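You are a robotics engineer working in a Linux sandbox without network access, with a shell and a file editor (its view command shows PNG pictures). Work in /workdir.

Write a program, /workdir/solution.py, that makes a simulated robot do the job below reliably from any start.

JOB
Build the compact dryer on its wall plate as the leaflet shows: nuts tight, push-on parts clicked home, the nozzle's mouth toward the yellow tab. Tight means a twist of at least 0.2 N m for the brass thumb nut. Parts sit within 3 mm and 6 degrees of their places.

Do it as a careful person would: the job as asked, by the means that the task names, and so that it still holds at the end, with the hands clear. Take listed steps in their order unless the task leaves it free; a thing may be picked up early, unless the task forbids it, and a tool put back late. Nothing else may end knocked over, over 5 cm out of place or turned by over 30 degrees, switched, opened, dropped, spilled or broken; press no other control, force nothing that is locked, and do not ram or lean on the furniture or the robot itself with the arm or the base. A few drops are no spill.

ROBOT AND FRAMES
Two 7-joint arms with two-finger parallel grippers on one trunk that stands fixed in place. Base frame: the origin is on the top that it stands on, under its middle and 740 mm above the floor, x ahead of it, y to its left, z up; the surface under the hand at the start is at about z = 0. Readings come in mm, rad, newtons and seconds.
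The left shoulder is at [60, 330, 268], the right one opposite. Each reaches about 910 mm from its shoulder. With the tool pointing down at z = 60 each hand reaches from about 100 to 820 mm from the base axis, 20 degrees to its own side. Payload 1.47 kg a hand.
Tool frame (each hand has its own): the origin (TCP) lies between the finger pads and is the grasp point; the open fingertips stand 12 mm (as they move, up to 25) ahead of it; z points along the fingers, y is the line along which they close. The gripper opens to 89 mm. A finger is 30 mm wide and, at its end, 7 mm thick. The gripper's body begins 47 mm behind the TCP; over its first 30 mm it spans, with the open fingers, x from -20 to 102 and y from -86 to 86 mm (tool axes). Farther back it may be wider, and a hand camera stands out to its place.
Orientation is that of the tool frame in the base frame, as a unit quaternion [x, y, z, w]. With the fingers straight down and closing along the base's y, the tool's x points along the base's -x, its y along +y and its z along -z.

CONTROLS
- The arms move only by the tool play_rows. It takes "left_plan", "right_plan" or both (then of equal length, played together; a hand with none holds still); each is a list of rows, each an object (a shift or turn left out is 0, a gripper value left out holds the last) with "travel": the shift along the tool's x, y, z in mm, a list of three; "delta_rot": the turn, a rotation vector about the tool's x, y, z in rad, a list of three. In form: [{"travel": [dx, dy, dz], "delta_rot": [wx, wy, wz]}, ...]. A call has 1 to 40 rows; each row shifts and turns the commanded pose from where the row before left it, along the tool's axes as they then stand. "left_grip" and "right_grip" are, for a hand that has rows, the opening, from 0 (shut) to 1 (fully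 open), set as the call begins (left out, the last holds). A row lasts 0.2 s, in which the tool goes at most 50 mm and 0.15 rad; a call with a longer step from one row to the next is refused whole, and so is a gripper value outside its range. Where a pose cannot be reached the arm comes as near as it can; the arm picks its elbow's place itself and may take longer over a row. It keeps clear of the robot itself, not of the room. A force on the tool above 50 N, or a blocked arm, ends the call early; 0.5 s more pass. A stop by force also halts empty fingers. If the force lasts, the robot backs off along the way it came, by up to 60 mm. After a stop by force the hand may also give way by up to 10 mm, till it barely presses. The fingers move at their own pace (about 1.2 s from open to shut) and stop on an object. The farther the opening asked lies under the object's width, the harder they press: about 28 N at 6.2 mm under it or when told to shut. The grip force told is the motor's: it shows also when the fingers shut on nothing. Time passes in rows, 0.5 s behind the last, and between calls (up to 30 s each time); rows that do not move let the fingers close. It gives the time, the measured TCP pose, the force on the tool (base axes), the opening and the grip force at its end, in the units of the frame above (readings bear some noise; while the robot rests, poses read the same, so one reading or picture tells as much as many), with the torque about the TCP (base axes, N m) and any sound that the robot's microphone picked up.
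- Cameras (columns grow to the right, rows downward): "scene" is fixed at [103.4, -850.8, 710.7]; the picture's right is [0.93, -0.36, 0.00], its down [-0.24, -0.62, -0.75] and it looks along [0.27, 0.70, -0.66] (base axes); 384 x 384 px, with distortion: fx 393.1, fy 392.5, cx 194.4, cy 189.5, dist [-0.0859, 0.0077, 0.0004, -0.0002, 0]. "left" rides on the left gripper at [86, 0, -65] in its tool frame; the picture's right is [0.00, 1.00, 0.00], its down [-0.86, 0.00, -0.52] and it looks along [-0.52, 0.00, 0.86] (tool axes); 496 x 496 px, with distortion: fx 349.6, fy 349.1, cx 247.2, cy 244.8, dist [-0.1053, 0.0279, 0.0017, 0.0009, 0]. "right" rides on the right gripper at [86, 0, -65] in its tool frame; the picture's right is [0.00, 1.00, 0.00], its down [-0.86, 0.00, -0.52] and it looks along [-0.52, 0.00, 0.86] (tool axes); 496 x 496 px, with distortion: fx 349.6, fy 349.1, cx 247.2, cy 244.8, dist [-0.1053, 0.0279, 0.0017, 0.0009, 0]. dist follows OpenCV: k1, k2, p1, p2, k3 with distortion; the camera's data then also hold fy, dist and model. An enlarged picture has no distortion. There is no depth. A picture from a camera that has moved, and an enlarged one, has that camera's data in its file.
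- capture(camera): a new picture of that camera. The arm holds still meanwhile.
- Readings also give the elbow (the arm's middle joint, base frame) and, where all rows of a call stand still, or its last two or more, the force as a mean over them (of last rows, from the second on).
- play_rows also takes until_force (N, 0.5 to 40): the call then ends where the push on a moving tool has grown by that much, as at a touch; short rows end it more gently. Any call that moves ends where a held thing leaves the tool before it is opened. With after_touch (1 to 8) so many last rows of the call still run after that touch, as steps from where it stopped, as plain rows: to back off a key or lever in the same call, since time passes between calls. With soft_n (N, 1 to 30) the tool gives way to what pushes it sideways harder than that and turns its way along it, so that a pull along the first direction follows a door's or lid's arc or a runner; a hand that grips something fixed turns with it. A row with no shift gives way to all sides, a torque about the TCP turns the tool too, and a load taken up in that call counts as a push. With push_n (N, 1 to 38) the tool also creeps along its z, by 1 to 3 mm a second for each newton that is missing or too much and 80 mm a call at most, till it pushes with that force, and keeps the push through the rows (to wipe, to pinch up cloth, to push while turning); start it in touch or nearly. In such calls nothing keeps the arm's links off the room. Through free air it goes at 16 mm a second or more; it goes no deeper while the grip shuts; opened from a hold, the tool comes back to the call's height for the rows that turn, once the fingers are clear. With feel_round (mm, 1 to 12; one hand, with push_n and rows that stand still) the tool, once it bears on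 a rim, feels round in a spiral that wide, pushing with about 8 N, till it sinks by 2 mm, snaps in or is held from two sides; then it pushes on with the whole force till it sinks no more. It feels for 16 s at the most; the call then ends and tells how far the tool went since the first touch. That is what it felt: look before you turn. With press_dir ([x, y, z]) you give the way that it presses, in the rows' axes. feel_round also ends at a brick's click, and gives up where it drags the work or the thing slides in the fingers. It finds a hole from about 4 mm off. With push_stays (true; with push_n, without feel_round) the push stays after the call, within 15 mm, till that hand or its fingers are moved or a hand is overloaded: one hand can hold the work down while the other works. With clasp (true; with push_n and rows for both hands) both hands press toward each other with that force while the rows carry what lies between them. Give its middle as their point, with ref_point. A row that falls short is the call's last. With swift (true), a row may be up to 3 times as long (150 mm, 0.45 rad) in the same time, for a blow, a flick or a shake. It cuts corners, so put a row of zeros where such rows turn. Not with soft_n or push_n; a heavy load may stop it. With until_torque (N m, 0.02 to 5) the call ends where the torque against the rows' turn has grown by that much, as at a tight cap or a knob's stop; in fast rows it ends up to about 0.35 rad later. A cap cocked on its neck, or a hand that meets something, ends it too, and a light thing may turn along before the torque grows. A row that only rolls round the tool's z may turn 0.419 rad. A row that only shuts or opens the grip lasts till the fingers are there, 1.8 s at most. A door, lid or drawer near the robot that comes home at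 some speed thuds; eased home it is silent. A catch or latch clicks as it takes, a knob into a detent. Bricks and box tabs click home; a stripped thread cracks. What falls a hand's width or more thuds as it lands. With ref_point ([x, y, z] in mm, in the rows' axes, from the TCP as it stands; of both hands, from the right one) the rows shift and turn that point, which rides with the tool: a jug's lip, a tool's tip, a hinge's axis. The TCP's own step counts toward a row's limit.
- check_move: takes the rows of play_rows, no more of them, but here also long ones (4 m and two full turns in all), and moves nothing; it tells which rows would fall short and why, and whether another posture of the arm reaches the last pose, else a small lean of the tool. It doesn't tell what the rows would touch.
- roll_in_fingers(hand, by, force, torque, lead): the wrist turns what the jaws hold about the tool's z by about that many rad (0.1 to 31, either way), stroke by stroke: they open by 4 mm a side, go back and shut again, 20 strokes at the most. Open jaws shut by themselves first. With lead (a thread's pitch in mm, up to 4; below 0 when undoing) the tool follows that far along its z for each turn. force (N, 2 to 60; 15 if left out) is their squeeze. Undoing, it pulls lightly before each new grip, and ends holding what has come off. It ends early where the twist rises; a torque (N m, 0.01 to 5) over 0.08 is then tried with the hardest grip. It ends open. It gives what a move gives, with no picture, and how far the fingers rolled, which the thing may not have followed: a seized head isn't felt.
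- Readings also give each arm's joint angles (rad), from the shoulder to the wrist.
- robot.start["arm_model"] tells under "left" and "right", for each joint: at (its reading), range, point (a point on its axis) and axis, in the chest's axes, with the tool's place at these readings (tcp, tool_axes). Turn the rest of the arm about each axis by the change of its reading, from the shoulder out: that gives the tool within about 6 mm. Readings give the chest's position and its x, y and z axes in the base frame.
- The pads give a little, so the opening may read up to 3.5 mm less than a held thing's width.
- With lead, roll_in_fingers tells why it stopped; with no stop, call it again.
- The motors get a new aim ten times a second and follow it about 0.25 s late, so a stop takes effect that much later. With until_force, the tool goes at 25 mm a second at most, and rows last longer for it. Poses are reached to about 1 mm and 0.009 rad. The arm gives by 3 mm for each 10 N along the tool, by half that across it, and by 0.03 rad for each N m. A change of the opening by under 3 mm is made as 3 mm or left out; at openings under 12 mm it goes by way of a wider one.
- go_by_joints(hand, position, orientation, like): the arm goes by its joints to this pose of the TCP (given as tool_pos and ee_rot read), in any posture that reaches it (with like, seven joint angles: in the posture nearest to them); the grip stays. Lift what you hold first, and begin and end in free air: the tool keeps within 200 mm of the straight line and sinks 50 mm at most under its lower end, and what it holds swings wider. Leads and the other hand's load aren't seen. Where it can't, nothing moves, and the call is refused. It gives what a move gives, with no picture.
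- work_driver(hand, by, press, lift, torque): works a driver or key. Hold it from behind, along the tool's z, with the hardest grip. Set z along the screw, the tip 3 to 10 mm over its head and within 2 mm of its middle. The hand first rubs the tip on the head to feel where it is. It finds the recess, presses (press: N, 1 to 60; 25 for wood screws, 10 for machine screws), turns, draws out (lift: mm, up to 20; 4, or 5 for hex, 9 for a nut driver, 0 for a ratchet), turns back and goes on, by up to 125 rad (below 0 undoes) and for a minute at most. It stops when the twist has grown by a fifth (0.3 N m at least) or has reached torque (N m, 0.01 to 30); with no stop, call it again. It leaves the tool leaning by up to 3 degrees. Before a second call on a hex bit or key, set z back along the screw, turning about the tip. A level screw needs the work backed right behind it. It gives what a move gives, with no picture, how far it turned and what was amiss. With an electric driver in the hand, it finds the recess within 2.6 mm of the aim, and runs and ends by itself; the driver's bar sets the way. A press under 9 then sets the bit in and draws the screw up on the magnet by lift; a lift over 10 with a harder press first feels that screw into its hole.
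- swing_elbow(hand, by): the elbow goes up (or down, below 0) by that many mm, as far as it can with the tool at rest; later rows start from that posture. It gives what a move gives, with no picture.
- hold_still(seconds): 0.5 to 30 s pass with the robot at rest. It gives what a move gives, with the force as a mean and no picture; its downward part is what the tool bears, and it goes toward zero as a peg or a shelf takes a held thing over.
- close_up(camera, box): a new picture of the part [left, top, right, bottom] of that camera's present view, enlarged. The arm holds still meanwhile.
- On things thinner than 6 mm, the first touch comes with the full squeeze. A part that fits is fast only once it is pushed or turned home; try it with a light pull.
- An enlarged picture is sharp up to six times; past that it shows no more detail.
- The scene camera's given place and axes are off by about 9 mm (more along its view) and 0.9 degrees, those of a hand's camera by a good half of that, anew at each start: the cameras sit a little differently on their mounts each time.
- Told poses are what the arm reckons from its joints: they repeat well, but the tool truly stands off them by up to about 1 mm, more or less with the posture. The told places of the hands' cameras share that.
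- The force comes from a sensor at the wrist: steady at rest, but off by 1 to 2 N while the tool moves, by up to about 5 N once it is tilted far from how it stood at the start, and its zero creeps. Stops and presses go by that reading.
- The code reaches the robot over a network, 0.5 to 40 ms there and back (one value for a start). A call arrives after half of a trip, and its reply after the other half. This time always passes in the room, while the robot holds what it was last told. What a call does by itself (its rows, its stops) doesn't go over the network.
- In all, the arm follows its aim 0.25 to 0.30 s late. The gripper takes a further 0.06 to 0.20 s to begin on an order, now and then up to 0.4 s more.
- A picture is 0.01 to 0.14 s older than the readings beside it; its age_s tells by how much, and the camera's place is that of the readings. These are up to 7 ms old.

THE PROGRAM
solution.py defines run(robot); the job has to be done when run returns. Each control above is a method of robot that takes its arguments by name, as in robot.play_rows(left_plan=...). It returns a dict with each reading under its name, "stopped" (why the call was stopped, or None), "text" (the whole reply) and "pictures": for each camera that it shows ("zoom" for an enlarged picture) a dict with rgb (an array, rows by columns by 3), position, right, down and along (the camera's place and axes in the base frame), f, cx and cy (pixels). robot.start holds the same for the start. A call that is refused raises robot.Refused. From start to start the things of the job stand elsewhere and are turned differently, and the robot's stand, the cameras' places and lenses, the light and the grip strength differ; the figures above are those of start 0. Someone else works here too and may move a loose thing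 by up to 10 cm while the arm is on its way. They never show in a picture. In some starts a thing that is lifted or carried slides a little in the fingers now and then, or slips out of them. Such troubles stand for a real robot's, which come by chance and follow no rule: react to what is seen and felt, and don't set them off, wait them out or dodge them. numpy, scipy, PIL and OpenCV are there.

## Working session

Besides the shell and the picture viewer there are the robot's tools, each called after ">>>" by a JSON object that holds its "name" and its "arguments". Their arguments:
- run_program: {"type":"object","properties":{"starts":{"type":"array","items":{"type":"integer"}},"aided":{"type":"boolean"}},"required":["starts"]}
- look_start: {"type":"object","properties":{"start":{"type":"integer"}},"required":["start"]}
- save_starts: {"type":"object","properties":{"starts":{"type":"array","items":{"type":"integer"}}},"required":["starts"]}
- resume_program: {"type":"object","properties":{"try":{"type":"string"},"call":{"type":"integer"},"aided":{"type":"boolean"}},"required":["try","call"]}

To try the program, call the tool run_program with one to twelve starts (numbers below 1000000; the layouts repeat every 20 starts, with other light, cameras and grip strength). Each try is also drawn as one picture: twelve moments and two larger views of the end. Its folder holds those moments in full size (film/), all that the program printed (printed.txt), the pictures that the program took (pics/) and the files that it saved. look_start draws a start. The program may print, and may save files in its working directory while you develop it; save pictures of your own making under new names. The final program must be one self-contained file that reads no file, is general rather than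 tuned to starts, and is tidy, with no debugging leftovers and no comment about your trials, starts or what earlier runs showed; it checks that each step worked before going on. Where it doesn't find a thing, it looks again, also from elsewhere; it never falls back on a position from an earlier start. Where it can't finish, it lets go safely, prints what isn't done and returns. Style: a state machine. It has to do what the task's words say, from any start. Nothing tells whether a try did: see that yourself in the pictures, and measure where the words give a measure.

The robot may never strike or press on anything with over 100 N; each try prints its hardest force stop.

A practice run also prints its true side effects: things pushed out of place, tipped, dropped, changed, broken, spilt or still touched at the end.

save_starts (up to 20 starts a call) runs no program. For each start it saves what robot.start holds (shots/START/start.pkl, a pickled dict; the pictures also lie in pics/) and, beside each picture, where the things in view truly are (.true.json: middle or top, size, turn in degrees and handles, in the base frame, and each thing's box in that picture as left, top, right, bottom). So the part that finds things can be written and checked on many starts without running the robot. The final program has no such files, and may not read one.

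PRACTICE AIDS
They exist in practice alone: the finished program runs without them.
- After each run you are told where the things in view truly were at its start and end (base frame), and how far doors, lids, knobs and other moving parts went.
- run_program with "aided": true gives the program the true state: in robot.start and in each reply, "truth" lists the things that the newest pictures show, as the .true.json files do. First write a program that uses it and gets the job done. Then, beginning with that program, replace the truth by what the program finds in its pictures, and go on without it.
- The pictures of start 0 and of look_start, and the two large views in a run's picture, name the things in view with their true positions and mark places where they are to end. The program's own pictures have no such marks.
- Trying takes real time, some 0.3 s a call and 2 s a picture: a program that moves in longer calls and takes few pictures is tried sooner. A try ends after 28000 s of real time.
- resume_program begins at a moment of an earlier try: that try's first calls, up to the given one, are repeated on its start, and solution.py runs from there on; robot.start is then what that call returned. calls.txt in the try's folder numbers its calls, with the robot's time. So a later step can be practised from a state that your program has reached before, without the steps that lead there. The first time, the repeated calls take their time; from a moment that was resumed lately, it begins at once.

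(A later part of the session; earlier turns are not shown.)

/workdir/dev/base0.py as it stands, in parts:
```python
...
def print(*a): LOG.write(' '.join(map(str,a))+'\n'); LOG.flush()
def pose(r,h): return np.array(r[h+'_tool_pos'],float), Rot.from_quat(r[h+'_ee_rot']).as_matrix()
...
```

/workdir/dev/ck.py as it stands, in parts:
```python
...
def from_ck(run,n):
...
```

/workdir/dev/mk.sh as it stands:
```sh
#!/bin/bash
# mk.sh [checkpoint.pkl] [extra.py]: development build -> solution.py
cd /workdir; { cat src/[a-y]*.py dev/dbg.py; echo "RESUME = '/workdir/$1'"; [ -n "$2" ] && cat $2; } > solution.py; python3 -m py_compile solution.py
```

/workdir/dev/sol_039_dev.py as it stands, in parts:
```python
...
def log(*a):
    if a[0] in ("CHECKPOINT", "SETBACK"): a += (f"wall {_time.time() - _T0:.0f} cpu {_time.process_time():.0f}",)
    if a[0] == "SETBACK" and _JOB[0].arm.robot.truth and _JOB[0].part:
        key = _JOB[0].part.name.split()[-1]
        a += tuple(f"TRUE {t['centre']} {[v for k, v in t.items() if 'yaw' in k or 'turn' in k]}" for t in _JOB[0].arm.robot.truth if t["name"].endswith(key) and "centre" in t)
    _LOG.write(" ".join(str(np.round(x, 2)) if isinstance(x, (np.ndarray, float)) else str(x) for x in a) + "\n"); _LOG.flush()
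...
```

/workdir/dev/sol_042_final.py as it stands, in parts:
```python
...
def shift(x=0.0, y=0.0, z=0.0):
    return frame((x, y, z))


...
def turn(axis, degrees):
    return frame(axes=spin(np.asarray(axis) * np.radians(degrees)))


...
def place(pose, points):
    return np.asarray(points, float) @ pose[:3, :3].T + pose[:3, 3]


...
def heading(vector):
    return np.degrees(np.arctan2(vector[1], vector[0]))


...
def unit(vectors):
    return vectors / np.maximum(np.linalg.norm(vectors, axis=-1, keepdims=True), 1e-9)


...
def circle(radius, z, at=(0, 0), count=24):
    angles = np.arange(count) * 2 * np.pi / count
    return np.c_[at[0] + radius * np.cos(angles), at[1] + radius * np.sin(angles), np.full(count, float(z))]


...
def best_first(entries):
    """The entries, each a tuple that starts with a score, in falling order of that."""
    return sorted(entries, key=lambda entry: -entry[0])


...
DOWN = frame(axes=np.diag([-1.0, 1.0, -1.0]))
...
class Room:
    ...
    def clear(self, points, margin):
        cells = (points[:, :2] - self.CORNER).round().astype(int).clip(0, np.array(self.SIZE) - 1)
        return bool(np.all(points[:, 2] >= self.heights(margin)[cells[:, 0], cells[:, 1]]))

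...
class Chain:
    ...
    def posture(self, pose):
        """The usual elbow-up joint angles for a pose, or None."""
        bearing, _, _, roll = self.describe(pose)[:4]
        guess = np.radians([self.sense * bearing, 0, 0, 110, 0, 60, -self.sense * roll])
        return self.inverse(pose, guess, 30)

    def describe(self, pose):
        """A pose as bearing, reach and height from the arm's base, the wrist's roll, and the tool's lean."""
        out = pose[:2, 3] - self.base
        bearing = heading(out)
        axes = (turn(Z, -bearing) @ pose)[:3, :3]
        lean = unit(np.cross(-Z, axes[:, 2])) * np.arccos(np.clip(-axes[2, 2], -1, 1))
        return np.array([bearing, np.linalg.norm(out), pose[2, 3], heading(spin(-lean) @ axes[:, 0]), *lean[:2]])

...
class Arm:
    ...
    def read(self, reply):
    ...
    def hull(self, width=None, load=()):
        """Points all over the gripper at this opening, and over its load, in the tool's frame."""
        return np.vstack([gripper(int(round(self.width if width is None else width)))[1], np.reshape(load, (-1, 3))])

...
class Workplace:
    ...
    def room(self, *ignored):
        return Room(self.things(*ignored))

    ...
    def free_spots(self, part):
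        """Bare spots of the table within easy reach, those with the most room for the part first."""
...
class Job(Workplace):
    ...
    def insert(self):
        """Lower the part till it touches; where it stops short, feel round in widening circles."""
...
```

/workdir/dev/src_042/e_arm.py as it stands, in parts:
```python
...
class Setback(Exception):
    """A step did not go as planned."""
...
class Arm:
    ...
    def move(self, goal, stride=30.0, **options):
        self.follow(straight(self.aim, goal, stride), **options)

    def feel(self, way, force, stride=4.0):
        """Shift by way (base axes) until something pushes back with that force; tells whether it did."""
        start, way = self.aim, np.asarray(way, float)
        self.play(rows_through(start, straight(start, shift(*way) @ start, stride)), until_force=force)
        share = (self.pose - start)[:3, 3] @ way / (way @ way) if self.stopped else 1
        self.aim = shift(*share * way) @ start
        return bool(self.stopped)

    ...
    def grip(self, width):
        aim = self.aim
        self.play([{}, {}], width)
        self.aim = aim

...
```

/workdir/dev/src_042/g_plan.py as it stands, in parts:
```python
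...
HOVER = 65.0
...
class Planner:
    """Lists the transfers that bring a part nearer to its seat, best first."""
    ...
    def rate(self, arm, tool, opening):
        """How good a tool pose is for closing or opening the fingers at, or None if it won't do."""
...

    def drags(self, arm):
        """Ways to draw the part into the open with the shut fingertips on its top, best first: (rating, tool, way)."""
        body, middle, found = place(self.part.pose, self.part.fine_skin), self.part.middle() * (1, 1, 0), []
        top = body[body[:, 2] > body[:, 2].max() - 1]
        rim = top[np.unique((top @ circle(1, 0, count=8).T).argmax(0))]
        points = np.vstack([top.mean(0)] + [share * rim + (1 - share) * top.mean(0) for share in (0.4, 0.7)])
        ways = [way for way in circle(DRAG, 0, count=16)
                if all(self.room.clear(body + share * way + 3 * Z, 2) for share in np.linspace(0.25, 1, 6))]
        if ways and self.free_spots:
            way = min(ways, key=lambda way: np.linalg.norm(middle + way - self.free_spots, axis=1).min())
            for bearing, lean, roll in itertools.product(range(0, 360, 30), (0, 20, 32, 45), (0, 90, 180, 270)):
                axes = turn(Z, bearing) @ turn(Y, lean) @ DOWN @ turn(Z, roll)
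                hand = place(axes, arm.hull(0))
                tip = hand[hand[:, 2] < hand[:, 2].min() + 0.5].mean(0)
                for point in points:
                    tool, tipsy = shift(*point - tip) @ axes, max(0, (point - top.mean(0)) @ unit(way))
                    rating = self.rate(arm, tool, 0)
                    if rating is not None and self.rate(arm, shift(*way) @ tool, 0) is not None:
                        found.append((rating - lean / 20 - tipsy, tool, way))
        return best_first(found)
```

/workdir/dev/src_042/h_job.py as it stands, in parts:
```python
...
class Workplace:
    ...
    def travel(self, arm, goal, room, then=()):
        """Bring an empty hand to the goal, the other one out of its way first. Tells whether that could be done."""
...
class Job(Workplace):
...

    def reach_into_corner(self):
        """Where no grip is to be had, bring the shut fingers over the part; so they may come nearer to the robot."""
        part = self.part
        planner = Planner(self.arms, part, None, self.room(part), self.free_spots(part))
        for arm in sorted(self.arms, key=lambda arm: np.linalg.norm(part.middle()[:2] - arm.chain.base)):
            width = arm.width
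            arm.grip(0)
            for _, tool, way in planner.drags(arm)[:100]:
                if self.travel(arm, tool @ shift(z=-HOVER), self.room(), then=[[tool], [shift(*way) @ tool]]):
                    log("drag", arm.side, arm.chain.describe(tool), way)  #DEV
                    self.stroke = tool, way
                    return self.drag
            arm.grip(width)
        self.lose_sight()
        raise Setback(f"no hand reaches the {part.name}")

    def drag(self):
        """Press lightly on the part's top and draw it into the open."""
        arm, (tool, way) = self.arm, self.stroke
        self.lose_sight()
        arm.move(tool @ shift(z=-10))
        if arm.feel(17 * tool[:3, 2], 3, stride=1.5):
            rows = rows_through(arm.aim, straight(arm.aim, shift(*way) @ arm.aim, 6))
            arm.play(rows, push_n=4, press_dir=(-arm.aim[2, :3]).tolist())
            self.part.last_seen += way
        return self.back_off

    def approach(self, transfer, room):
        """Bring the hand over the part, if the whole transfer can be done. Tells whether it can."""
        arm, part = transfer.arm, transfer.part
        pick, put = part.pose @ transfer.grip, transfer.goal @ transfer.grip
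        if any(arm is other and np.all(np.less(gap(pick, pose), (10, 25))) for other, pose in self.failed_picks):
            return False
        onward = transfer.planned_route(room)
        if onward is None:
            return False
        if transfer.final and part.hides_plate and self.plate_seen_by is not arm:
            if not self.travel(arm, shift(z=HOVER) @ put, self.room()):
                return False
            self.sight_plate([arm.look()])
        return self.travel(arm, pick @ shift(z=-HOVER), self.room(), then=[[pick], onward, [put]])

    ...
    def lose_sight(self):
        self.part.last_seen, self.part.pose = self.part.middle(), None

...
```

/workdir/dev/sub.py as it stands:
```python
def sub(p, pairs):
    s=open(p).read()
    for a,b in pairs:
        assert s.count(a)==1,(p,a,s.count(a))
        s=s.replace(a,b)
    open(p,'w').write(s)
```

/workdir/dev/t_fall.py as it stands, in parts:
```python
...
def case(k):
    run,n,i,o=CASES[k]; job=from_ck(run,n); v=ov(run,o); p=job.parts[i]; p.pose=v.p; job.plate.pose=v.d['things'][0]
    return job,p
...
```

```bash
cd /workdir && sed -n '371,377p' runs/043_start179/log.txt | cut -c1-520; grep -n -E "^(transfer|drag|hunted|moved|SETBACK|SLIPPED)" runs/043_start179/log.txt | sed -n 1,40p | cut -c1-190; sed -n 1,176p src/g_plan.py; grep -n -A22 "^def robot_shape" src/b_things.py
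```

```text
drag right [95.4  91.66 40.74 84.6   0.05  0.56] [83.15 34.44  0.  ]
STATE drag terminal block
  #247 t468.3 play r plan=2 [51.1, -233.0, 49.2] F [0.1, 0.4, -0.5] w 0.0 e553 
  miss [-0.18  0.45 -0.02] [-0.05  0.22 -0.06]
  #248 t471.2 play r plan=12 until_force=3 [50.8, -239.5, 39.1] F [-0.1, 0.2, 0.1] w 0.0 e555 stopped in row 12 (right hand): FORCE
  #249 t472.9 play r plan=16 push_n=4 press_dir=[-0.0009613769380470447, 0.5300975460272028, 0.8479361222700214] [75.9, -228.8, 39.6] F [-0.1, 0.7, -0.6] w 0.0 e558  | stopped in row 7 (right hand): the force on the tool passed its limit at 50 N (the readings are from after the stop); the commanded pose is now the measured one
STATE back_off terminal block
129:transfer fuse carrier left False 26.0 52.0 pick [-23.33 198.32  31.52  55.03  -0.29   0.2 ] put [-54.46 622.75  32.08 -40.14  -0.73  -0.87] [ 420.12 -198.52    0.51]
185:transfer fuse carrier right True 26 52 pick [ 19.86 382.88  39.88  65.54  -0.     0.  ] put [ 61.68 434.91  43.95  28.02  -0.     0.  ] [266.2   52.86   4.07]
256:drag right [106.66 108.08  38.21  43.34   0.57   0.54] [83.15 34.44  0.  ]
282:hunted terminal block 0.43 [ 212.93 -240.78   53.22] [-0.1  -0.99  0.06] False
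298:hunted terminal block 0.54 [ 222.91 -247.47   52.69] [-0.86 -0.5   0.09] False
325:drag right [103.36 105.63  40.33  46.64   0.38   0.41] [83.15 34.44  0.  ]
349:drag right [ 101.43   92.67   40.73 -101.43    0.11    0.55] [83.15 34.44  0.  ]
371:drag right [95.4  91.66 40.74 84.6   0.05  0.56] [83.15 34.44  0.  ]
404:hunted terminal block 0.45 [258.57 -70.81  17.1 ] [ 1.   -0.02 -0.09] False
420:hunted terminal block 0.43 [260.75 -72.36  18.13] [0.85 0.03 0.53] False
437:hunted terminal block 0.52 [  63.38 -241.56   15.45] [ 0.45  0.89 -0.1 ] False
477:transfer terminal block right False 32.0 58.0 pick [ 88.29 104.    31.61 -25.29   0.26   0.55] put [ 21.33 394.81  31.59  39.34  -0.39   0.47] [ 426.86 -187.79    8.  ]
509:transfer terminal block right False 32.0 58.0 pick [ 19.   376.44  31.69  41.67   0.41  -0.46] put [ 21.71 397.9   31.59  39.19  -0.39   0.47] [ 422.49 -195.52    2.33]
530:SLIPPED
542:transfer terminal block right True 32 58 pick [ 19.88 383.11  37.4   41.02  -0.     0.  ] put [ 53.15 326.08  40.67 -53.44  -0.    -0.  ] [255.52 -69.08   3.27]
551:transfer terminal block right False 32.0 58.0 pick [ 18.01 368.45  31.76  43.17   0.42  -0.45] put [ 20.81 389.78  31.59  39.13  -0.39   0.47] [ 416.97 -204.14    2.33]
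583:transfer terminal block right True 32 58 pick [ 18.94 374.97  37.4   40.99  -0.     0.  ] put [ 53.15 326.08  40.67 -53.44  -0.    -0.  ] [255.52 -69.08   3.27]
641:transfer timer right False 36.0 62.0 pick [ 66.34 518.16  31.38 102.85   0.6    0.14] put [ 21.2  393.27  37.63  40.58  -0.4    0.46] [ 423.56 -193.37    4.38]
675:transfer timer right True 36 62 pick [ 19.88 383.1   46.08  41.89  -0.    -0.  ] put [ 39.61 395.01  50.87  50.16  -0.    -0.  ] [364.36 -78.1    4.79]
684:transfer timer right True 36 62 pick [ 20.81 391.22  46.18  40.45   0.    -0.  ] put [ 39.61 395.01  50.87  50.16  -0.    -0.  ] [364.36 -78.1    4.79]
750:transfer motor left False 46.0 72.0 pick [-74.41 590.86  38.84 -28.74  -0.17  -0.31] put [-55.81 636.27  38.83   0.31   0.    -0.35] [ 420. -200.    0.]
793:transfer motor right True 46 72 pick [ 19.85 382.85  42.62  -0.35  -0.     0.  ] put [ 49.52 450.97  47.41  -4.86  -0.    -0.  ] [352.78  13.12   4.79]
848:transfer capacitor right True 27 53 pick [ 15.7  283.71  54.8   -3.25   0.    -0.  ] put [ 46.27 352.89  59.67 -16.57  -0.    -0.  ] [303.96 -75.04   4.87]
904:transfer fan right True 56 82 pick [-11.44 299.47  25.29   4.25   0.     0.  ] put [ 49.45 450.69  68.63  -4.74  -0.    -0.  ] [352.96  12.45  43.34]
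977:transfer fan housing right True 41 67 pick [-11.77 470.03  71.74 -21.31   0.     0.  ] put [ 49.52 450.71  96.62  10.3   -0.    -0.  ] [352.66  12.77  24.94]
1032:transfer thumb nut right True 24.8 50.8 pick [  7.28 388.43  32.98 -12.99   0.    -0.  ] put [ 44.69 411.25 103.65  30.07  -0.     0.  ] [352.31 -40.87  70.68]
1100:transfer thumb nut left True 24.8 50.8 pick [-74.43 497.16  32.97  -5.24   0.     0.  ] put [-42.   394.08 104.35 -33.4    0.01  -0.  ] [352.92  66.42  71.37]
1162:transfer heater left False 40.0 66.0 pick [-29.11 427.79  33.54   6.02  -0.02   0.17] put [-56.56 631.19  48.25  41.4    0.75  -0.85] [ 410.06 -197.31    4.76]
1212:transfer heater right True 40 66 pick [ 19.87 382.68  78.76  -5.03   0.     0.  ] put [ 57.22 381.09  83.23 -57.44  -0.    -0.  ] [266.55  -9.44   4.47]
1221:transfer heater right True 40 66 pick [ 20.58 375.29  78.77  24.26   0.    -0.  ] put [ 57.22 381.09  83.23 -57.44  -0.    -0.  ] [266.55  -9.44   4.47]
1278:transfer air filter right False 52.9 78.9 pick [-28.09 197.61  27.13  -5.13   0.02   0.17] put [  1.91 302.33  27.13  -0.28   0.     0.17] [ 360. -320.    0.]
1308:transfer air filter right True 53 79 pick [  1.91 300.27  25.84  -0.29  -0.    -0.  ] put [ 49.48 449.44  97.19  -4.75  -0.    -0.01] [352.03  11.72  71.35]
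1391:transfer cover left True 46 72 pick [  1.04 432.03 122.26 -12.44   0.    -0.  ] put [-58.47 397.83 126.57 138.25   0.    -0.  ] [316.51  -9.38   4.66]
1453:transfer button cap left True 28 54 pick [-62.25 570.64  34.72  -3.96  -0.    -0.  ] put [-53.73 348.49 137.62  -6.16   0.    -0.  ] [266.19  49.05 102.9 ]
1465:SETBACK the button cap has moved wall 1621 cpu 445 TRUE [410.0, -184.0, 10.0] [174.0]
1495:hunted button cap 0.43 [351.07   2.18 116.7 ] [ 0.8  -0.6   0.08] False
1512:hunted button cap 0.3 [348.22  23.83 116.96] [-1.   -0.   -0.01] False
1530:hunted button cap 0.95 [ 411.81 -184.18    8.94] [-0.04 -0.02  1.  ] True
1547:hunted button cap 0.97 [ 410.61 -183.76    9.14] [-0.01 -0.02  1.  ] True
1554:transfer button cap right True 28 54 pick [ 22.62 379.84  34.68  25.84   0.    -0.  ] put [ 61.21 431.73 137.5   -1.13  -0.    -0.  ] [267.9   48.4  102.78]

# ---------------------------------------------------------------------------
# Choosing the next move for a part
# ---------------------------------------------------------------------------

HOVER = 65.0
NEAR = 130.0
DRAG = 90.0
LEANS = (0, -10, -20, 20, -35, 35, 55, 65)
THINKING_TIME = 15.0


class Transfer:
    """One arm takes a part with one grip, and puts it down at the goal: its seat, or a free spot of the table."""

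    def __init__(self, arm, part, grip, width, opening, origin, goal, final):
        self.arm, self.part, self.grip, self.width, self.opening = arm, part, grip, width, opening
        self.origin, self.goal, self.final = origin, goal, final
        self.tries, self.sidesteps = 0, 0

    def carrying(self, start, held, room, levels=ALL_LEVELS):
        """The route on which the tool, from the start on, carries the part to just above the goal. Else None.

        From a pick, a leaning tool first draws back the way that it came, where the part has room for that.
        """
        arm, load = self.arm, place(held, self.part.skin)
        above = shift(z=SLIDE + 5 + self.part.entry * self.final) @ self.goal @ invert(held)
        drawn = [shift(z=5) @ start @ shift(z=-back) for back in np.linspace(8, HOVER, 5)]
        leaning_in = start[2, 2] > -0.98 and gap(start @ held, self.origin)[0] < 12
        if leaning_in and all(room.clear(place(pose, arm.hull(self.width, load)), 2) for pose in drawn):
            onward = arm.route(drawn[-1], above, room, self.width, load, levels)
            return onward and drawn + onward
        return arm.route(start, above, room, self.width, load, levels)

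    def planned_route(self, room, levels=ALL_LEVELS):
        """That route for the part picked up just as planned."""
        return self.carrying(self.origin @ self.grip, invert(self.grip), room, levels)


class Planner:
    """Lists the transfers that bring a part nearer to its seat, best first."""

    def __init__(self, arms, part, seat, room, free_spots):
        self.arms, self.part, self.seat, self.room, self.free_spots = arms, part, seat, room, free_spots
        self.rated, self.deadline, self.choosy = {}, 0.0, False

    def rate(self, arm, tool, opening):
        """How good a tool pose is for closing or opening the fingers at, or None if it won't do."""
        key = arm.side, round(opening), (tool.round(2) + 0.0).tobytes()
        if key not in self.rated:
            self.rated[key] = None
            _, reach, _, roll = arm.chain.describe(tool)[:4]
            wrist = place(tool, [(0, 0, -220), (0, 0, -220 - HOVER)])[:, :2]
            from_other_arm = np.linalg.norm(wrist - arm.chain.base * (1, -1), axis=1).min()
            if abs(roll) < 160 and reach < 800 and from_other_arm > 182:
                way = [tool @ shift(z=-back) for back in (0, 15, 35, HOVER)]
                clearance = self.room.clearance(np.vstack([place(pose, arm.hull(opening)) for pose in way]))
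                if clearance and arm.reaches(way[::3], self.room):
                    strains = roll / 90, max(abs(reach - 420) - 130, 0) / 50, max(240 - from_other_arm, 0) / 20
                    self.rated[key] = min(clearance, 12) - np.square(strains).sum()
        return self.rated[key]

    def pick(self, arm, pose, grips):
        """The first of the grips that the arm can take with the part at this pose: (rating, grip, width, opening)."""
        for place_in_line, (grip, width) in enumerate(grips):
            for spare in (26, 12, 7):
                opening = min(width + spare, FULL_OPENING)
                rating = self.rate(arm, pose @ grip, opening)
                if rating is None:
                    continue
                closing = np.vstack([arm.hull(width), arm.hull((width + opening) / 2)])
                blind = self.blind(pose, grip)
                if self.room.clear(place(pose @ grip, closing), 1) and not (blind and self.choosy):
                    return rating + spare / 10 - place_in_line - 4 * blind, grip, width, opening
        return None

    def blind(self, pose, grip):
        """From how many of two places on the way to this grip something would hide the part from the camera."""
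        eyes = [(pose @ grip @ shift(z=-back) @ CAMERA)[:3, 3] for back in (0, HOVER)]
        return sum(not self.room.clear(np.linspace(place(pose, self.part.centre), eye, 50)[3:], 4) for eye in eyes)

    def to_seat(self, pose):
        part, found = self.part, []
        seats = [self.seat @ turn(Z, yaw) for yaw in range(0, 360, part.period)]
        for arm in self.arms:
            picks = [self.pick(arm, pose, [one]) for one in part.top_grips(part.holds)]
            for rating, grip, width, opening in filter(None, picks):
                ratings = [self.rate(arm, seat @ grip, width + 8) for seat in seats]
                ends = [(end, seat) for end, seat in zip(ratings, seats) if end is not None]
                if ends:
                    end, seat = max(ends, key=lambda entry: entry[0])
                    found.append((rating + end, Transfer(arm, part, grip, width, opening, pose, seat, True)))
        return [transfer for _, transfer in sorted(found, key=lambda entry: -entry[0])]

    def grips(self, pose, righting):
        """Ways to hold the part at this pose and put it down nearer to upright (if righting) or as it is.

        Each is a list of grips, the deepest first; the direction in the part that then points up; and its merit.
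        Where the wrist can't lean far enough, the part is set on its edge, and tips the rest of the way by itself.
        """
        part, up = self.part, pose[2, :3]
        if part.period == 360 and up[2] > 0.8:
            top_grips = part.top_grips(part.holds + part.spare_holds)
            for (grip, width), lean in itertools.product(top_grips, (0, -15, 15, -30, 30)):
                if not righting and (abs(lean) < 20 or width > 50):
                    yield [(shift(z=abs(lean) / 4) @ grip @ turn(Y, lean), width)], Z, -abs(lean) / 5
            return
        plain = part.period < 360 and part.at_rest(pose)
        asides = (0, -9, 9) if part.period < 360 else (0, -9, 9, -17, 17)
        shorts = (0, 3.5) if plain and righting else (0, 3.5, 7, 10, 13, 16, 19)
        for (across, squares), lean in itertools.product(part.pinches(up), LEANS):
            if abs(across @ up) > (0.05 if plain else 0.75):
                continue
            along = spin(across * np.radians(lean)) @ unit((up @ across) * across - up)
            edges = [spin(across * np.radians(-most)) @ -along for most in (-35, 65)]
            for new_up in squares + edges if righting else [up] if part.at_rest(pose) else squares:
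                if not -36 < np.degrees(np.arctan2(np.cross(along, new_up) @ across, -along @ new_up)) < 66:
                    continue
                end = part.settled(unit(new_up + 0.1 * up))
                if end[2] > up[2] + 0.25 if righting else new_up @ up > 0.6:
                    merit = 4 * (along @ up) ** 2 + 3 * end[2] - 5 * (end @ new_up < 0.999) - 60 * (1 - end @ new_up)
                    for aside in asides:
                        grips = (part.grip(across, along, [up, new_up], aside, short) for short in shorts)
                        yield filter(None, grips), new_up, merit - abs(aside) / (1.5 if plain and righting else 3)

    def to_table(self, pose, righting, spots):
        """Transfers to one of the spots that tip the part nearer to upright (if righting) or leave it as it is."""
        part = self.part
        picks = [(self.pick(arm, pose, grips), arm, up, merit)
                 for arm in self.arms for grips, up, merit in self.grips(pose, righting)]
        picks = sorted((entry for entry in picks if entry[0]), key=lambda entry: -entry[0][0] - entry[3])
        for (_, grip, width, opening), arm, up, _ in picks:
            rest = part.resting(tipping(up, Z))
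            goals = []
            for spot in spots:
                roll = arm.chain.describe(shift(*spot) @ rest @ grip)[3]
                goals += [shift(*spot) @ turn(Z, yaw - roll) @ rest for yaw in (0, 40, -40, 90, -90)]
            for goal in goals:
                if time.process_time() > self.deadline:
                    return
                roomy = self.room.clear(place(goal, part.skin) + 2 * Z, 20)
                if roomy and (self.rate(arm, goal @ grip, width + 16) or 0) > 4:
                    yield Transfer(arm, part, grip, width, opening, pose, goal, False)

    def leads_on(self, goal, levels):
        """Whether the part can be taken further from this pose."""
        goal, spots = self.part.nearest_rest(goal), [goal[:3, 3] * (1, 1, 0), *self.free_spots[:3]]
        onward = self.to_seat(goal) if goal[2, 2] > 0.5 else self.to_table(goal, True, spots)
        return any(transfer.planned_route(self.room, levels) for transfer in itertools.islice(onward, 5))

    def transfers(self):
        """To the seat if it can; then to the table, first by low routes and grips with the part in full view."""
        pose, here = self.part.pose, self.part.middle() * (1, 1, 0)
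        if pose[2, 2] > 0.98:
            yield from self.to_seat(pose)
        elsewhere = sorted((spot for spot in self.free_spots if np.linalg.norm(spot - here) > 30),
                           key=lambda spot: np.linalg.norm(spot - here))
        for levels, righting in itertools.product((LOW_LEVELS, ALL_LEVELS), (True, False)):
            taken, unsure, may_stay = set(), {}, righting or not self.part.at_rest(pose)
            self.deadline, self.choosy = time.process_time() + THINKING_TIME, levels is LOW_LEVELS
            for transfer in self.to_table(pose, righting, [here] * may_stay + elsewhere):
                key = transfer.arm.side, transfer.grip.tobytes()
                if key not in taken and transfer.planned_route(self.room, levels):
                    if self.leads_on(transfer.goal, levels):
                        taken.add(key)
                        yield transfer
                    elif righting:
                        unsure.setdefault(key, transfer)
            yield from (transfer for key, transfer in unsure.items() if key not in taken)

    def clearings(self, place_to_free):
        """Transfers that only take the part away from a place."""
        spots = [spot for spot in self.free_spots if np.linalg.norm(spot - place_to_free) > NEAR + 30]
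        self.deadline = time.process_time() + THINKING_TIME
        return self.to_table(self.part.pose, False, spots)

191:def robot_shape(bases):
192-    """The trunk and the upright parts of the arms, in the base frame."""
193-    shape = Shape()
194-    shape.solids += [Solid(np.vstack([circle(54, z) for z in (0, 100)])),
195-                     Solid(brick((-60, 68), (-48, 48), (100, 140))),
196-                     Solid(brick((-60, 20), (-25, 25), (140, 300)))]
197-    for base in bases:
198-        shape.solids += [Solid(np.vstack([circle(66, z, base) for z in (0, 14)])),
199-                         Solid(np.vstack([circle(58, z, base) for z in (0, 240)]))]
200-    return shape
201-
202-
203-def fingertip(width):
204-    """How far the fingertips stand ahead of the tool's origin at this opening."""
205-    return np.interp(width, (0, 22, 44.5, 66.3, 88.7), (24.5, 25.2, 23.4, 19.4, 12.2))
206-
207-
208-def gripper_shape(width):
209-    """The fingers and the body that they stand on, in the tool's frame."""
210-    shape, tip, pad = Shape(), fingertip(width), width / 2
211-    for side in (-1, 1):
212-        link = [(pad + 3, tip - 42), (pad + 19, tip - 42), (pad + 49, tip - 66), (pad + 44, tip - 84), (20, -90)]
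213-        shape.solids += [Solid(brick((-15, 15), (side * pad, side * (pad + 7.5)), (tip - 11, tip))),
```

```bash
cd /workdir
cat dev/t_fall.py | head -60; ls runs/043_start179/ck_* | head -4; sed -n '232,256p' runs/043_start179/log.txt | cut -c1-200 | tail -14; sed -n 208,232p src/b_things.py
```

```text
exec(open('/workdir/dev/ck.py').read())
CASES={'a':('041_start157',809,8,194),'b':('041_start151',1352,10,279),'c':('038_start110',1018,7,264)}
def case(k):
    run,n,i,o=CASES[k]; job=from_ck(run,n); v=ov(run,o); p=job.parts[i]; p.pose=v.p; job.plate.pose=v.d['things'][0]
    return job,p
if __name__=='__main__':
  for k in sys.argv[1:]:
    job,p=case(k); room=job.room(p); pl=Planner(job.arms,p,job.plate.pose@p.seat,room,job.free_spots(p))
    print(k,p.name,np.round(place(invert(job.plate.pose),p.middle()),1),np.round((invert(job.plate.pose)@p.pose)[:3,2],2),p.at_rest(p.pose))
    for righting in (True,False):
        G=[(list(g),up,m) for g,up,m in pl.grips(p.pose,righting)]; n=sum(len(g) for g,_,_ in G)
        arm=job.arms[0]; c=collections.Counter()
        for g,_,_ in G:
            for grip,w in g:
                t=p.pose@grip
                a=room.clear(place(t,arm.hull(w+7)),2); b=a and all(room.clear(place(t@shift(z=-d),arm.hull(w+7)),2) for d in (15,35,65))
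                c['at']+=a; c['way']+=b; c['closing']+=b and room.clear(place(t,arm.hull(w)),1)
                c['rate']+=b and any(pl.rate(A,t,w+7) is not None for A in job.arms)
        print(' righting',righting,len(G),n,dict(c))
runs/043_start179/ck_151.pkl
runs/043_start179/ck_395.pkl
runs/043_start179/ck_440.pkl
runs/043_start179/ck_490.pkl
  #154 check: right hand would fall short: row 18, 19, 20, 23, 24 (row 18: the arm would meet the robot's body; short by 53.0 mm and 0.0 rad; another posture of the arm reaches the last pose)
  #155 check: right hand would fall short: row 12, 18, 19, 20 (row 12: the arm would meet the robot's body; short by 9.0 mm and 0.035 rad; another posture of the arm reaches the last pose)
  #156 check: right hand would fall short: row 16, 17, 18 (row 16: the arm would meet the robot's body; short by 33.0 mm and 0.0 rad; another posture of the arm reaches the last pose)
STATE reach_into_corner terminal block
  #157 t212.0 play r plan=2 grip=0.0 [266.5, 52.2, 88.1] F [0.2, 0.0, -0.1] w 0.0 e552 J[ 0.2  0.2  0.9  2.4 -0.2  0.7 -0.4] 
  #159 t216.4 play r plan=7 [292.8, 27.3, 119.5] F [0.1, -0.1, 0.0] w 0.0 e555 J[ 0.1  0.1  0.9  2.3 -0.1  0.9 -0.6] 
  miss [ 0.34 -0.15  0.13] [0.   0.01 0.17]
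  #160 t218.3 play r plan=7 [189.2, -71.2, 118.3] F [0.5, -0.1, 0.1] w 0.0 e563 J[ 0.1 -0.1  0.9  2.4  0.2  1.2 -1.2] 
  miss [ 0.17 -0.27 -0.2 ] [ 0.06 -0.05 -0.1 ]
  #161 t220.0 play r plan=6 [121.4, -169.0, 118.4] F [0.2, 0.3, 0.1] w 0.0 e559 J[ 0.2 -0.3  0.9  2.6  0.2  1.5 -1.6] 
  miss [0.19 0.23 0.65] [-0.03 -0.12  0.17]
  #162 t221.8 play r plan=6 [51.6, -186.3, 84.5] F [0.0, 0.4, 0.0] w 0.0 e558 J[ 0.3 -0.3  1.   2.7  0.4  1.4 -1.6] 
  miss [-0.3   0.35  0.33] [-0.17  0.17 -0.3 ]
drag right [106.66 108.08  38.21  43.34   0.57   0.54] [83.15 34.44  0.  ]
def gripper_shape(width):
    """The fingers and the body that they stand on, in the tool's frame."""
    shape, tip, pad = Shape(), fingertip(width), width / 2
    for side in (-1, 1):
        link = [(pad + 3, tip - 42), (pad + 19, tip - 42), (pad + 49, tip - 66), (pad + 44, tip - 84), (20, -90)]
        shape.solids += [Solid(brick((-15, 15), (side * pad, side * (pad + 7.5)), (tip - 11, tip))),
                         Solid(brick((-15, 15), (side * pad, side * (pad + 15)), (tip - 48, tip - 11))),
                         Solid([(x, side * y, z) for x in (-10, 10) for y, z in link])]
    shape.solids.append(Solid(np.vstack([rectangle(40, 104, -46), rectangle(76, 104, -145)])))
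    return shape


def wrist_shape():
    """The camera and the rest of the hand, in the tool's frame."""
    shape, camera = Shape(), [(109, -85), (98, -67), (72, -83), (84, -101)]
    shape.solids += [Solid(np.vstack([circle(40, z, count=10) for z in (-145, -290)])),
                     Solid(brick((-12, 12), (-57, 57), (-180, -152))),
                     Solid(brick((-60, -30), (-18, 18), (-122, -81))), Solid(brick((0, 32), (-52, 52), (-90, -46))),
                     Solid([(x, y, z) for y in (-16, 16) for x, z in camera]),
                     Solid([(x, y, z) for y in (-6, 6) for x, z in ((80, -88), (80, -102), (35, -112), (35, -130))])]
    return shape


def skin(shape, spacing):
    """Points all over the shape's solids, about that far apart."""
```

```bash
cd /workdir && python3 - <<'E'
import sys; sys.path.insert(0,'dev')
from sub import sub
s=open('src/g_plan.py').read()
i=s.index('    def drags(self, arm):')
print(repr(s[i:][-200:]))
new='''    def sweeps(self, arm):
        """Ways to push the part into the open with the shut fingers from behind it, best first: (tool, way)."""
        body, middle = place(self.part.pose, self.part.fine_skin), self.part.middle() * (1, 1, 0)
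        ways = [way for way in circle(SWEEP, 0, count=16) if self.free_spots
                and all(self.room.clear(body + share * way + 3 * Z, 2) for share in np.linspace(0.15, 1, 8))]
        for way in sorted(ways, key=lambda way: np.linalg.norm(middle + way - self.free_spots, axis=1).min()):
            ahead, found = unit(way), []
            for forward, aside, roll in itertools.product(SWEEP_LEANS, SWEEP_LEANS, (0, 90, 180, 270)):
                axes = turn(Z, heading(way)) @ turn(X, aside) @ turn(Y, forward) @ DOWN @ turn(Z, roll)
                hand = place(axes, arm.hull(0))
                lift = body[:, 2].min() + 4 - hand[:, 2].min()
                blade = hand[hand[:, 2] + lift < body[:, 2].max() + 2]
                tip = (blade if len(blade) else hand[[hand[:, 2].argmin()]]).mean(0) * (1, 1, 0)
                back = ((blade - tip) @ ahead).max(initial=0) - ((body - middle) @ ahead).min() + 5
                tool = shift(*middle - tip - back * ahead + lift * Z) @ axes
                ratings = (self.rate(arm, shift(*share * way) @ tool, 0) for share in (0, 1, 0.5))
                ratings = list(itertools.takewhile(lambda rating: rating is not None, ratings))
                if len(ratings) == 3:
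                    found.append((min(ratings) - (abs(forward) + abs(aside)) / 20, tool))
            yield from ((tool, way) for _, tool in best_first(found)[:15])

'''
open('src/g_plan.py','w').write(s[:i]+new+s[i:])
sub('src/g_plan.py',[("DRAG = 90.0\n","DRAG = 90.0\nSWEEP, SWEEP_LEANS = 90.0, (0, -20, 20, -35, 35)\n")])
E
dev/mk.sh none; cat dev/ck.py; cat > dev/t_sweep.py <<'E'
exec(open('/workdir/dev/t_fall.py').read().split("if __name__")[0])
job=from_ck('043_start179',151); p=[q for q in job.parts if 'terminal' in q.name][0]
cases=[('19',job,p)]+[(k,*case(k)) for k in 'abc']
for k,job,p in cases:
    print(k,p.name,np.round(p.middle()),np.round(p.pose[:3,2],2))
    pl=Planner(job.arms,p,None,job.room(p),job.free_spots(p))
    for arm in job.arms:
        t=time.process_time(); S=list(pl.sweeps(arm)); c=collections.Counter(round(heading(w)) for _,w in S)
        print(' ',arm.side,len(S),dict(c),round(time.process_time()-t,1))
        for tool,w in S[:3]: print('    ',np.round(tool[:3,3]),np.round(arm.chain.describe(tool),1))
E
python3 dev/t_sweep.py; cp dev/sol_042_final.py solution.py
```

```text
'            if rating is not None and self.rate(arm, shift(*way) @ tool, 0) is not None:\n                        found.append((rating - lean / 20 - tipsy, tool, way))\n        return best_first(found)\n'
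exec(open('/workdir/dev/data.py').read())
import time
def log(*a): pass
class R:
    Refused=KeyError
    def __init__(s,run): s.start=ld(f'/workdir/runs/{run}/start.pkl')
def from_ck(run,n):
    job=Job(R(run)); st=pickle.load(open(f'/workdir/runs/{run}/ck_{n}.pkl','rb'))
    for t,(p,f,l) in zip([job.plate,job.leaflet,*job.parts],st['things']):
        t.pose=p
        if isinstance(t,Part) and f: t.fitted,t.pose=True,None; job.plate.take_in(t)
    job.bare=st['bare']
    for a in job.arms: a.aim=a.pose=a.chain.aside; a.parked=True
    return job
19 terminal block [  28. -250.    8.] [-0.46 -0.89 -0.  ]
  left 0 {} 0.2
  right 0 {} 0.4
a thumb nut [316. 164.  20.] [ 0.03  0.57 -0.82]
  left 0 {} 0.0
  right 0 {} 0.0
b air filter [382. -47.  31.] [ 0.99 -0.11  0.03]
  left 0 {} 0.0
  right 0 {} 0.0
c thumb nut [377.  40.  16.] [0.36 0.8  0.47]
  left 0 {} 0.0
  right 0 {} 0.0
```

```bash
cd /workdir && dev/mk.sh none; cat > dev/t_sweep2.py <<'E'
exec(open('/workdir/dev/t_fall.py').read().split("if __name__")[0])
job=from_ck('043_start179',151); p=[q for q in job.parts if 'terminal' in q.name][0]
room=job.room(p); arm=job.arms[1]
body, middle = place(p.pose, p.fine_skin), p.middle() * (1, 1, 0)
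print(np.round(body.min(0)),np.round(body.max(0)), [(q.name,np.round(q.middle())) for q in job.parts if q.pose is not None and np.linalg.norm(q.middle()-middle)<250])
for way in circle(60,0,count=16):
    ok=[room.clear(body+s*way+3*Z,2) for s in np.linspace(0.15,1,8)]
    c=collections.Counter(); ex=[]
    ahead=unit(way)
    if sum(ok)>=6:
      for forward, aside, roll in itertools.product((0,-20,20,-35,35,-50,50),(0,-20,20,-35,35,-50,50),(0,90,180,270)):
        axes = turn(Z, heading(way)) @ turn(X, aside) @ turn(Y, forward) @ DOWN @ turn(Z, roll)
        hand = place(axes, arm.hull(0))
        lift = body[:, 2].min() + 4 - hand[:, 2].min()
        blade = hand[hand[:, 2] + lift < body[:, 2].max() + 2]
        tip = blade.mean(0) * (1, 1, 0)
        back = ((blade - tip) @ ahead).max(initial=0) - ((body - middle) @ ahead).min() + 5
        tool = shift(*middle - tip - back * ahead + lift * Z) @ axes
        a=room.clear(place(tool,arm.hull(0)),2); j=arm.chain.posture(tool) is not None; r=abs(arm.chain.describe(tool)[3])<160
        c['clear']+=a; c['ik']+=j; c['both']+=a and j and r
        if a and j and r: ex.append((forward,aside,roll))
    print(round(heading(way)),''.join('.x'[not o] for o in ok),dict(c),ex[:8])
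E
python3 dev/t_sweep2.py; cp dev/sol_042_final.py solution.py
```

```text
[   7. -270.    0.] [  48. -231.   16.] [('terminal block', array([  28., -250.,    8.])), ('motor', array([ 218., -244.,   27.])), ('thumb nut', array([ 193., -149.,   10.]))]
0 xxxxxxx. {} []
22 xx...... {'clear': 58, 'ik': 37, 'both': np.int64(23)} [(0, -35, 0), (0, -35, 90), (0, -35, 180), (0, -50, 180), (-20, -35, 0), (-20, -35, 90), (-20, -35, 180), (-20, -50, 180)]
45 ........ {'clear': 1, 'ik': 24, 'both': np.int64(1)} [(35, -35, 90)]
68 ........ {'clear': 0, 'ik': 18, 'both': 0} []
90 ........ {'clear': 0, 'ik': 16, 'both': 0} []
112 ........ {'clear': 0, 'ik': 7, 'both': 0} []
135 ........ {'clear': 0, 'ik': 26, 'both': 0} []
158 ........ {'clear': 0, 'ik': 37, 'both': 0} []
180 ........ {'clear': 0, 'ik': 54, 'both': 0} []
-158 xx...... {'clear': 58, 'ik': 62, 'both': np.int64(39)} [(0, 35, 0), (0, 35, 180), (0, 35, 270), (-20, 35, 0), (-20, 35, 180), (-20, 35, 270), (20, 35, 0), (20, 35, 180)]
-135 xxxxxxxx {} []
-113 xxxxxxxx {} []
-90 xxxxxxxx {} []
-67 xxxxxxxx {} []
-45 xxxxxxxx {} []
-23 xxxxxxxx {} []
```

```bash
cd /workdir && python3 - <<'E'
import sys; sys.path.insert(0,'dev')
from sub import sub
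s=open('src/g_plan.py').read()
i=s.index('    def sweeps(self, arm):')
new='''    def sweeps(self, arm):
        """Ways to push the part into the open with the shut fingers from behind it, best first: (tool, way)."""
        body, middle = place(self.part.pose, self.part.fine_skin), self.part.middle() * (1, 1, 0)
        ways = [way for way in circle(SWEEP, 0, count=32) if self.free_spots
                and all(self.room.clear(body + share * way + 3 * Z, 2) for share in np.linspace(0.25, 1, 6))]
        for way in sorted(ways, key=lambda way: np.linalg.norm(middle + way - self.free_spots, axis=1).min()):
            ahead, found = unit(way), []
            for forward, aside, roll in itertools.product(SWEEP_LEANS, SWEEP_LEANS, (0, 90, 180, 270)):
                axes = turn(Z, heading(way)) @ turn(X, aside) @ turn(Y, forward) @ DOWN @ turn(Z, roll)
                hand = place(axes, arm.hull(0))
                lift = body[:, 2].min() + 4 - hand[:, 2].min()
                blade = hand[hand[:, 2] + lift < body[:, 2].max() + 2]
                tip = blade.mean(0) * (1, 1, 0)
                back = ((blade - tip) @ ahead).max() - ((body - middle) @ ahead).min() + 5
                tool = shift(*middle - tip - back * ahead + lift * Z) @ axes
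                stroke = [shift(*share * way) @ tool for share in (0, 1, 0.25, 0.6)]
                if all(self.rate(arm, pose, 0) is not None for pose in stroke):
                    found.append((self.rate(arm, tool, 0) - (abs(forward) + abs(aside)) / 20, tool))
            yield from ((tool, way) for _, tool in best_first(found)[:15])
'''
open('src/g_plan.py','w').write(s[:i]+new)
sub('src/g_plan.py',[("DRAG = 90.0\nSWEEP, SWEEP_LEANS = 90.0, (0, -20, 20, -35, 35)\n","SWEEP, SWEEP_LEANS = 90.0, (0, -20, 20, -35, 35, -48, 48)\n")])
s=open('src/h_job.py').read()
i=s.index('    def reach_into_corner(self):'); j=s.index('    def approach(self')
new='''    def reach_into_corner(self):
        """Where no grip is to be had, bring the shut fingers behind the part; so they may come nearer to the robot."""
        part = self.part
        planner = Planner(self.arms, part, None, self.room(part), self.free_spots(part))
        for arm in sorted(self.arms, key=lambda arm: np.linalg.norm(part.middle()[:2] - arm.chain.base)):
            width = arm.width
            arm.grip(0)
            for tool, way in itertools.islice(planner.sweeps(arm), 100):
                if self.travel(arm, tool @ shift(z=-HOVER), self.room(), then=[[tool], [shift(*way) @ tool]]):
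                    log("drag", arm.side, arm.chain.describe(tool), way)  #DEV
                    self.stroke = tool, way
                    return self.sweep
            arm.grip(width)
        self.lose_sight()
        raise Setback(f"no hand reaches the {part.name}")

    def sweep(self):
        """Push the part gently into the open."""
        arm, (tool, way) = self.arm, self.stroke
        self.lose_sight()
        arm.move(tool @ shift(z=-40))
        if arm.feel(40 * tool[:3, 2], 4):
            raise Setback("the fingers met something on their way down")
        arm.feel(way, 6)
        self.part.last_seen += (arm.pose - tool)[:3, 3]
        arm.feel(-8 * unit(way), 6)
        return self.back_off

'''
open('src/h_job.py','w').write(s[:i]+new+s[j:])
E
dev/mk.sh none; python3 dev/t_sweep.py 2>&1 | head -12
cat > dev/stop_after.py <<'E'

_ck = checkpoint
def checkpoint(job):
    _ck(job)
    if any(p.fitted and "terminal" in p.name for p in job.parts): job.choose = job.finish
E
dev/mk.sh runs/043_start179/ck_151.pkl dev/stop_after.py
```

```text
19 terminal block [  28. -250.    8.] [-0.46 -0.89 -0.  ]
  left 0 {} 1.5
  right 20 {23: 6, 34: 2, -158: 6, -169: 6} 2.5
     [ -20. -262.   31.] [139.4 104.6  31.4  69.5  -0.1   0.7]
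     [ -20. -262.   31.] [ 139.3  104.9   31.4 -110.4   -0.1    0.7]
     [ -19. -261.   32.] [ 138.7  104.8   31.8 -104.8   -0.3    0.8]
a thumb nut [316. 164.  20.] [ 0.03  0.57 -0.82]
  left 0 {} 0.0
  right 0 {} 0.0
b air filter [382. -47.  31.] [ 0.99 -0.11  0.03]
  left 0 {} 0.0
  right 0 {} 0.0
```

>>> {"name": "resume_program", "arguments": {"try": "043_start179", "call": 151, "aided": true}}

```text
start 179: the program ran to its end; ended at 503 s after 297 calls; force stops 0; side effects: none; picture: runs/044_start179/film.png
truly, at the start (base frame, mm): white capacitor middle [331.0, -255.0, 26.0], turned -74.0 degrees; fan motor middle [216.0, -246.0, 27.0], turned -32.0 degrees; black fan housing middle [520.0, -415.0, 30.0], turned 177.0 degrees; blue timer middle [258.0, 143.0, 14.0], turned 170.0 degrees; red fuse carrier middle [230.0, 243.0, 7.0], turned -148.0 degrees; orange fan middle [352.0, -390.0, 11.0], turned -138.0 degrees; brass thumb nut middle [191.0, -152.0, 10.0], turned -74.0 degrees; brass thumb nut middle [443.0, -282.0, 10.0], turned 32.0 degrees; yellow air filter middle [231.0, -423.0, 9.0], turned 178.0 degrees; brown heater middle [431.0, 122.0, 20.0], turned 155.0 degrees; white dryer cover middle [490.0, 289.0, 56.0], turned 179.0 degrees; teal button cap middle [325.0, -175.0, 10.0], turned 169.0 degrees; dryer leaflet middle [593.0, -64.0, 133.0], turned -91.0 degrees; dryer wall plate middle [307.0, -10.0, 41.0], turned -90.0 degrees
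truly, at the end (base frame, mm): white capacitor middle [331.0, -255.0, 26.0], turned -74.0 degrees; fan motor middle [216.0, -246.0, 27.0], turned -32.0 degrees; black fan housing middle [520.0, -415.0, 30.0], turned 177.0 degrees; blue timer middle [258.0, 143.0, 14.0], turned 170.0 degrees; green terminal block middle [28.0, -251.0, 8.0], turned -27.0 degrees; red fuse carrier middle [265.0, 52.0, 20.0], turned 90.0 degrees; orange fan middle [352.0, -390.0, 11.0], turned -138.0 degrees; brass thumb nut middle [191.0, -152.0, 10.0], turned -74.0 degrees; brass thumb nut middle [443.0, -282.0, 10.0], turned 32.0 degrees; yellow air filter middle [231.0, -423.0, 9.0], turned 178.0 degrees; brown heater middle [431.0, 122.0, 20.0], turned 155.0 degrees; white dryer cover middle [490.0, 289.0, 56.0], turned 179.0 degrees; air nozzle middle [122.0, 47.0, 21.0], turned -170.0 degrees; teal button cap middle [325.0, -175.0, 10.0], turned 169.0 degrees; blue valve knob middle [280.0, 559.0, 8.0], turned -90.0 degrees
Not fitted: terminal block, timer, motor, capacitor, fan, fan housing, thumb nut, thumb nut, heater, air filter, cover, button cap, nozzle (no hand reaches the terminal block).
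```

```bash
cd /workdir && grep -n -A24 -m1 "STATE reach_into_corner" runs/044_start179/log.txt | cut -c1-260; grep -c "check:" runs/044_start179/log.txt
```

```text
7:STATE reach_into_corner terminal block
8-  #158 t213.4 play r plan=2 grip=0.0 [266.3, 52.1, 88.0] F [0.1, 0.1, -0.1] w 0.0 e552 J[ 0.2  0.2  0.9  2.4 -0.2  0.7 -0.4] 
9-  #159 check: right hand would fall short: row 10, 11, 12, 13, 14, 15, 16, 17, 18, 19 (row 10: the arm would meet the robot's body; short by 74.0 mm and 0.349 rad; another posture of the arm reaches the last pose)
10-  #160 check: right hand would fall short: row 18, 19 (row 18: the arm would meet the robot's body; short by 11.0 mm and 0.0 rad; another posture of the arm reaches the last pose)
11-  #161 check: right hand would fall short: row 10, 11, 12, 13, 14, 15, 16, 17, 18, 19 (row 10: the arm would meet the robot's body; short by 54.0 mm and 0.175 rad; another posture of the arm reaches the last pose)
12-  #162 check: right hand would fall short: row 18, 19 (row 18: the arm would meet the robot's body; short by 20.0 mm and 0.0 rad; another posture of the arm reaches the last pose)
13-  #163 check: right hand would fall short: row 18, 19 (row 18: the arm would meet the robot's body; short by 31.0 mm and 0.0 rad; another posture of the arm reaches the last pose)
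14-  #164 check: right hand would fall short: row 18, 19 (row 18: the arm would meet the robot's body; short by 16.0 mm and 0.0 rad; another posture of the arm reaches the last pose)
15-  #165 check: right hand would fall short: row 9, 10, 11, 12, 13, 14, 15, 16, 17, 18, 19 (row 9: the arm would meet the robot's body; short by 14.0 mm and 0.07 rad; another posture of the arm reaches the last pose)
16-  #166 check: right hand would fall short: row 18, 19 (row 18: the arm would meet the robot's body; short by 23.0 mm and 0.0 rad; another posture of the arm reaches the last pose)
17-  #167 check: right hand would fall short: row 19 (row 19: the arm would meet the robot's body; short by 47.0 mm and 0.0 rad; no clear posture reaches the last pose from here)
18-  #168 check: right hand would fall short: row 19 (row 19: the arm would meet the robot's body; short by 82.0 mm and 0.0 rad; another posture of the arm reaches the last pose)
19-  #169 check: right hand would fall short: row 17 (row 17: the arm would meet the robot's body; short by 69.0 mm and 0.0 rad; no clear posture reaches the last pose from here)
20-  #170 check: right hand would fall short: row 17 (row 17: the arm would meet the robot's body; short by 53.0 mm and 0.0 rad; no clear posture reaches the last pose from here)
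21-  #171 check: right hand would fall short: row 18, 19 (row 18: the arm would meet the robot's body; short by 11.0 mm and 0.0 rad; another posture of the arm reaches the last pose)
22-  #172 check: right hand would fall short: row 19 (row 19: the arm would meet the robot's body; short by 80.0 mm and 0.0 rad; no clear posture reaches the last pose from here)
23-  #173 check: right hand would fall short: row 17 (row 17: the arm would meet the robot's body; short by 49.0 mm and 0.0 rad; no clear posture reaches the last pose from here; it does with the tool turned by [0.035
24-  #174 check: right hand would fall short: row 19 (row 19: the arm would meet the robot's body; short by 46.0 mm and 0.0 rad; no clear posture reaches the last pose from here; it does with the tool turned by [-0.24
25-  #175 check: right hand would fall short: row 18, 19 (row 18: the arm would meet the robot's body; short by 15.0 mm and 0.0 rad; another posture of the arm reaches the last pose)
26-  #176 check: right hand would fall short: row 17 (row 17: the arm would meet the robot's body; short by 41.0 mm and 0.0 rad; no clear posture reaches the last pose from here; it does with the tool turned by [-0.22
27-  #177 check: right hand would fall short: row 19 (row 19: the arm would meet the robot's body; short by 90.0 mm and 0.0 rad; another posture of the arm reaches the last pose)
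28-  #178 check: right hand would fall short: row 19 (row 19: the arm would meet the robot's body; short by 89.0 mm and 0.0 rad; another posture of the arm reaches the last pose)
29-  #179 t220.8 play r plan=2 grip=0.99 [266.3, 52.1, 88.0] F [0.1, 0.2, -0.2] w 88.3 e552 J[ 0.2  0.2  0.9  2.4 -0.2  0.7 -0.4] 
30-  #180 t222.6 play l plan=2 grip=0.0 [336.4, 659.4, 430.5] F [-0.1, -0.1, 0.5] w 0.0 e565 
31-  #181 t225.6 play l plan=2 grip=0.47 [336.4, 659.4, 430.5] F [-0.2, -0.2, 0.5] w 41.9 e565 
163
```

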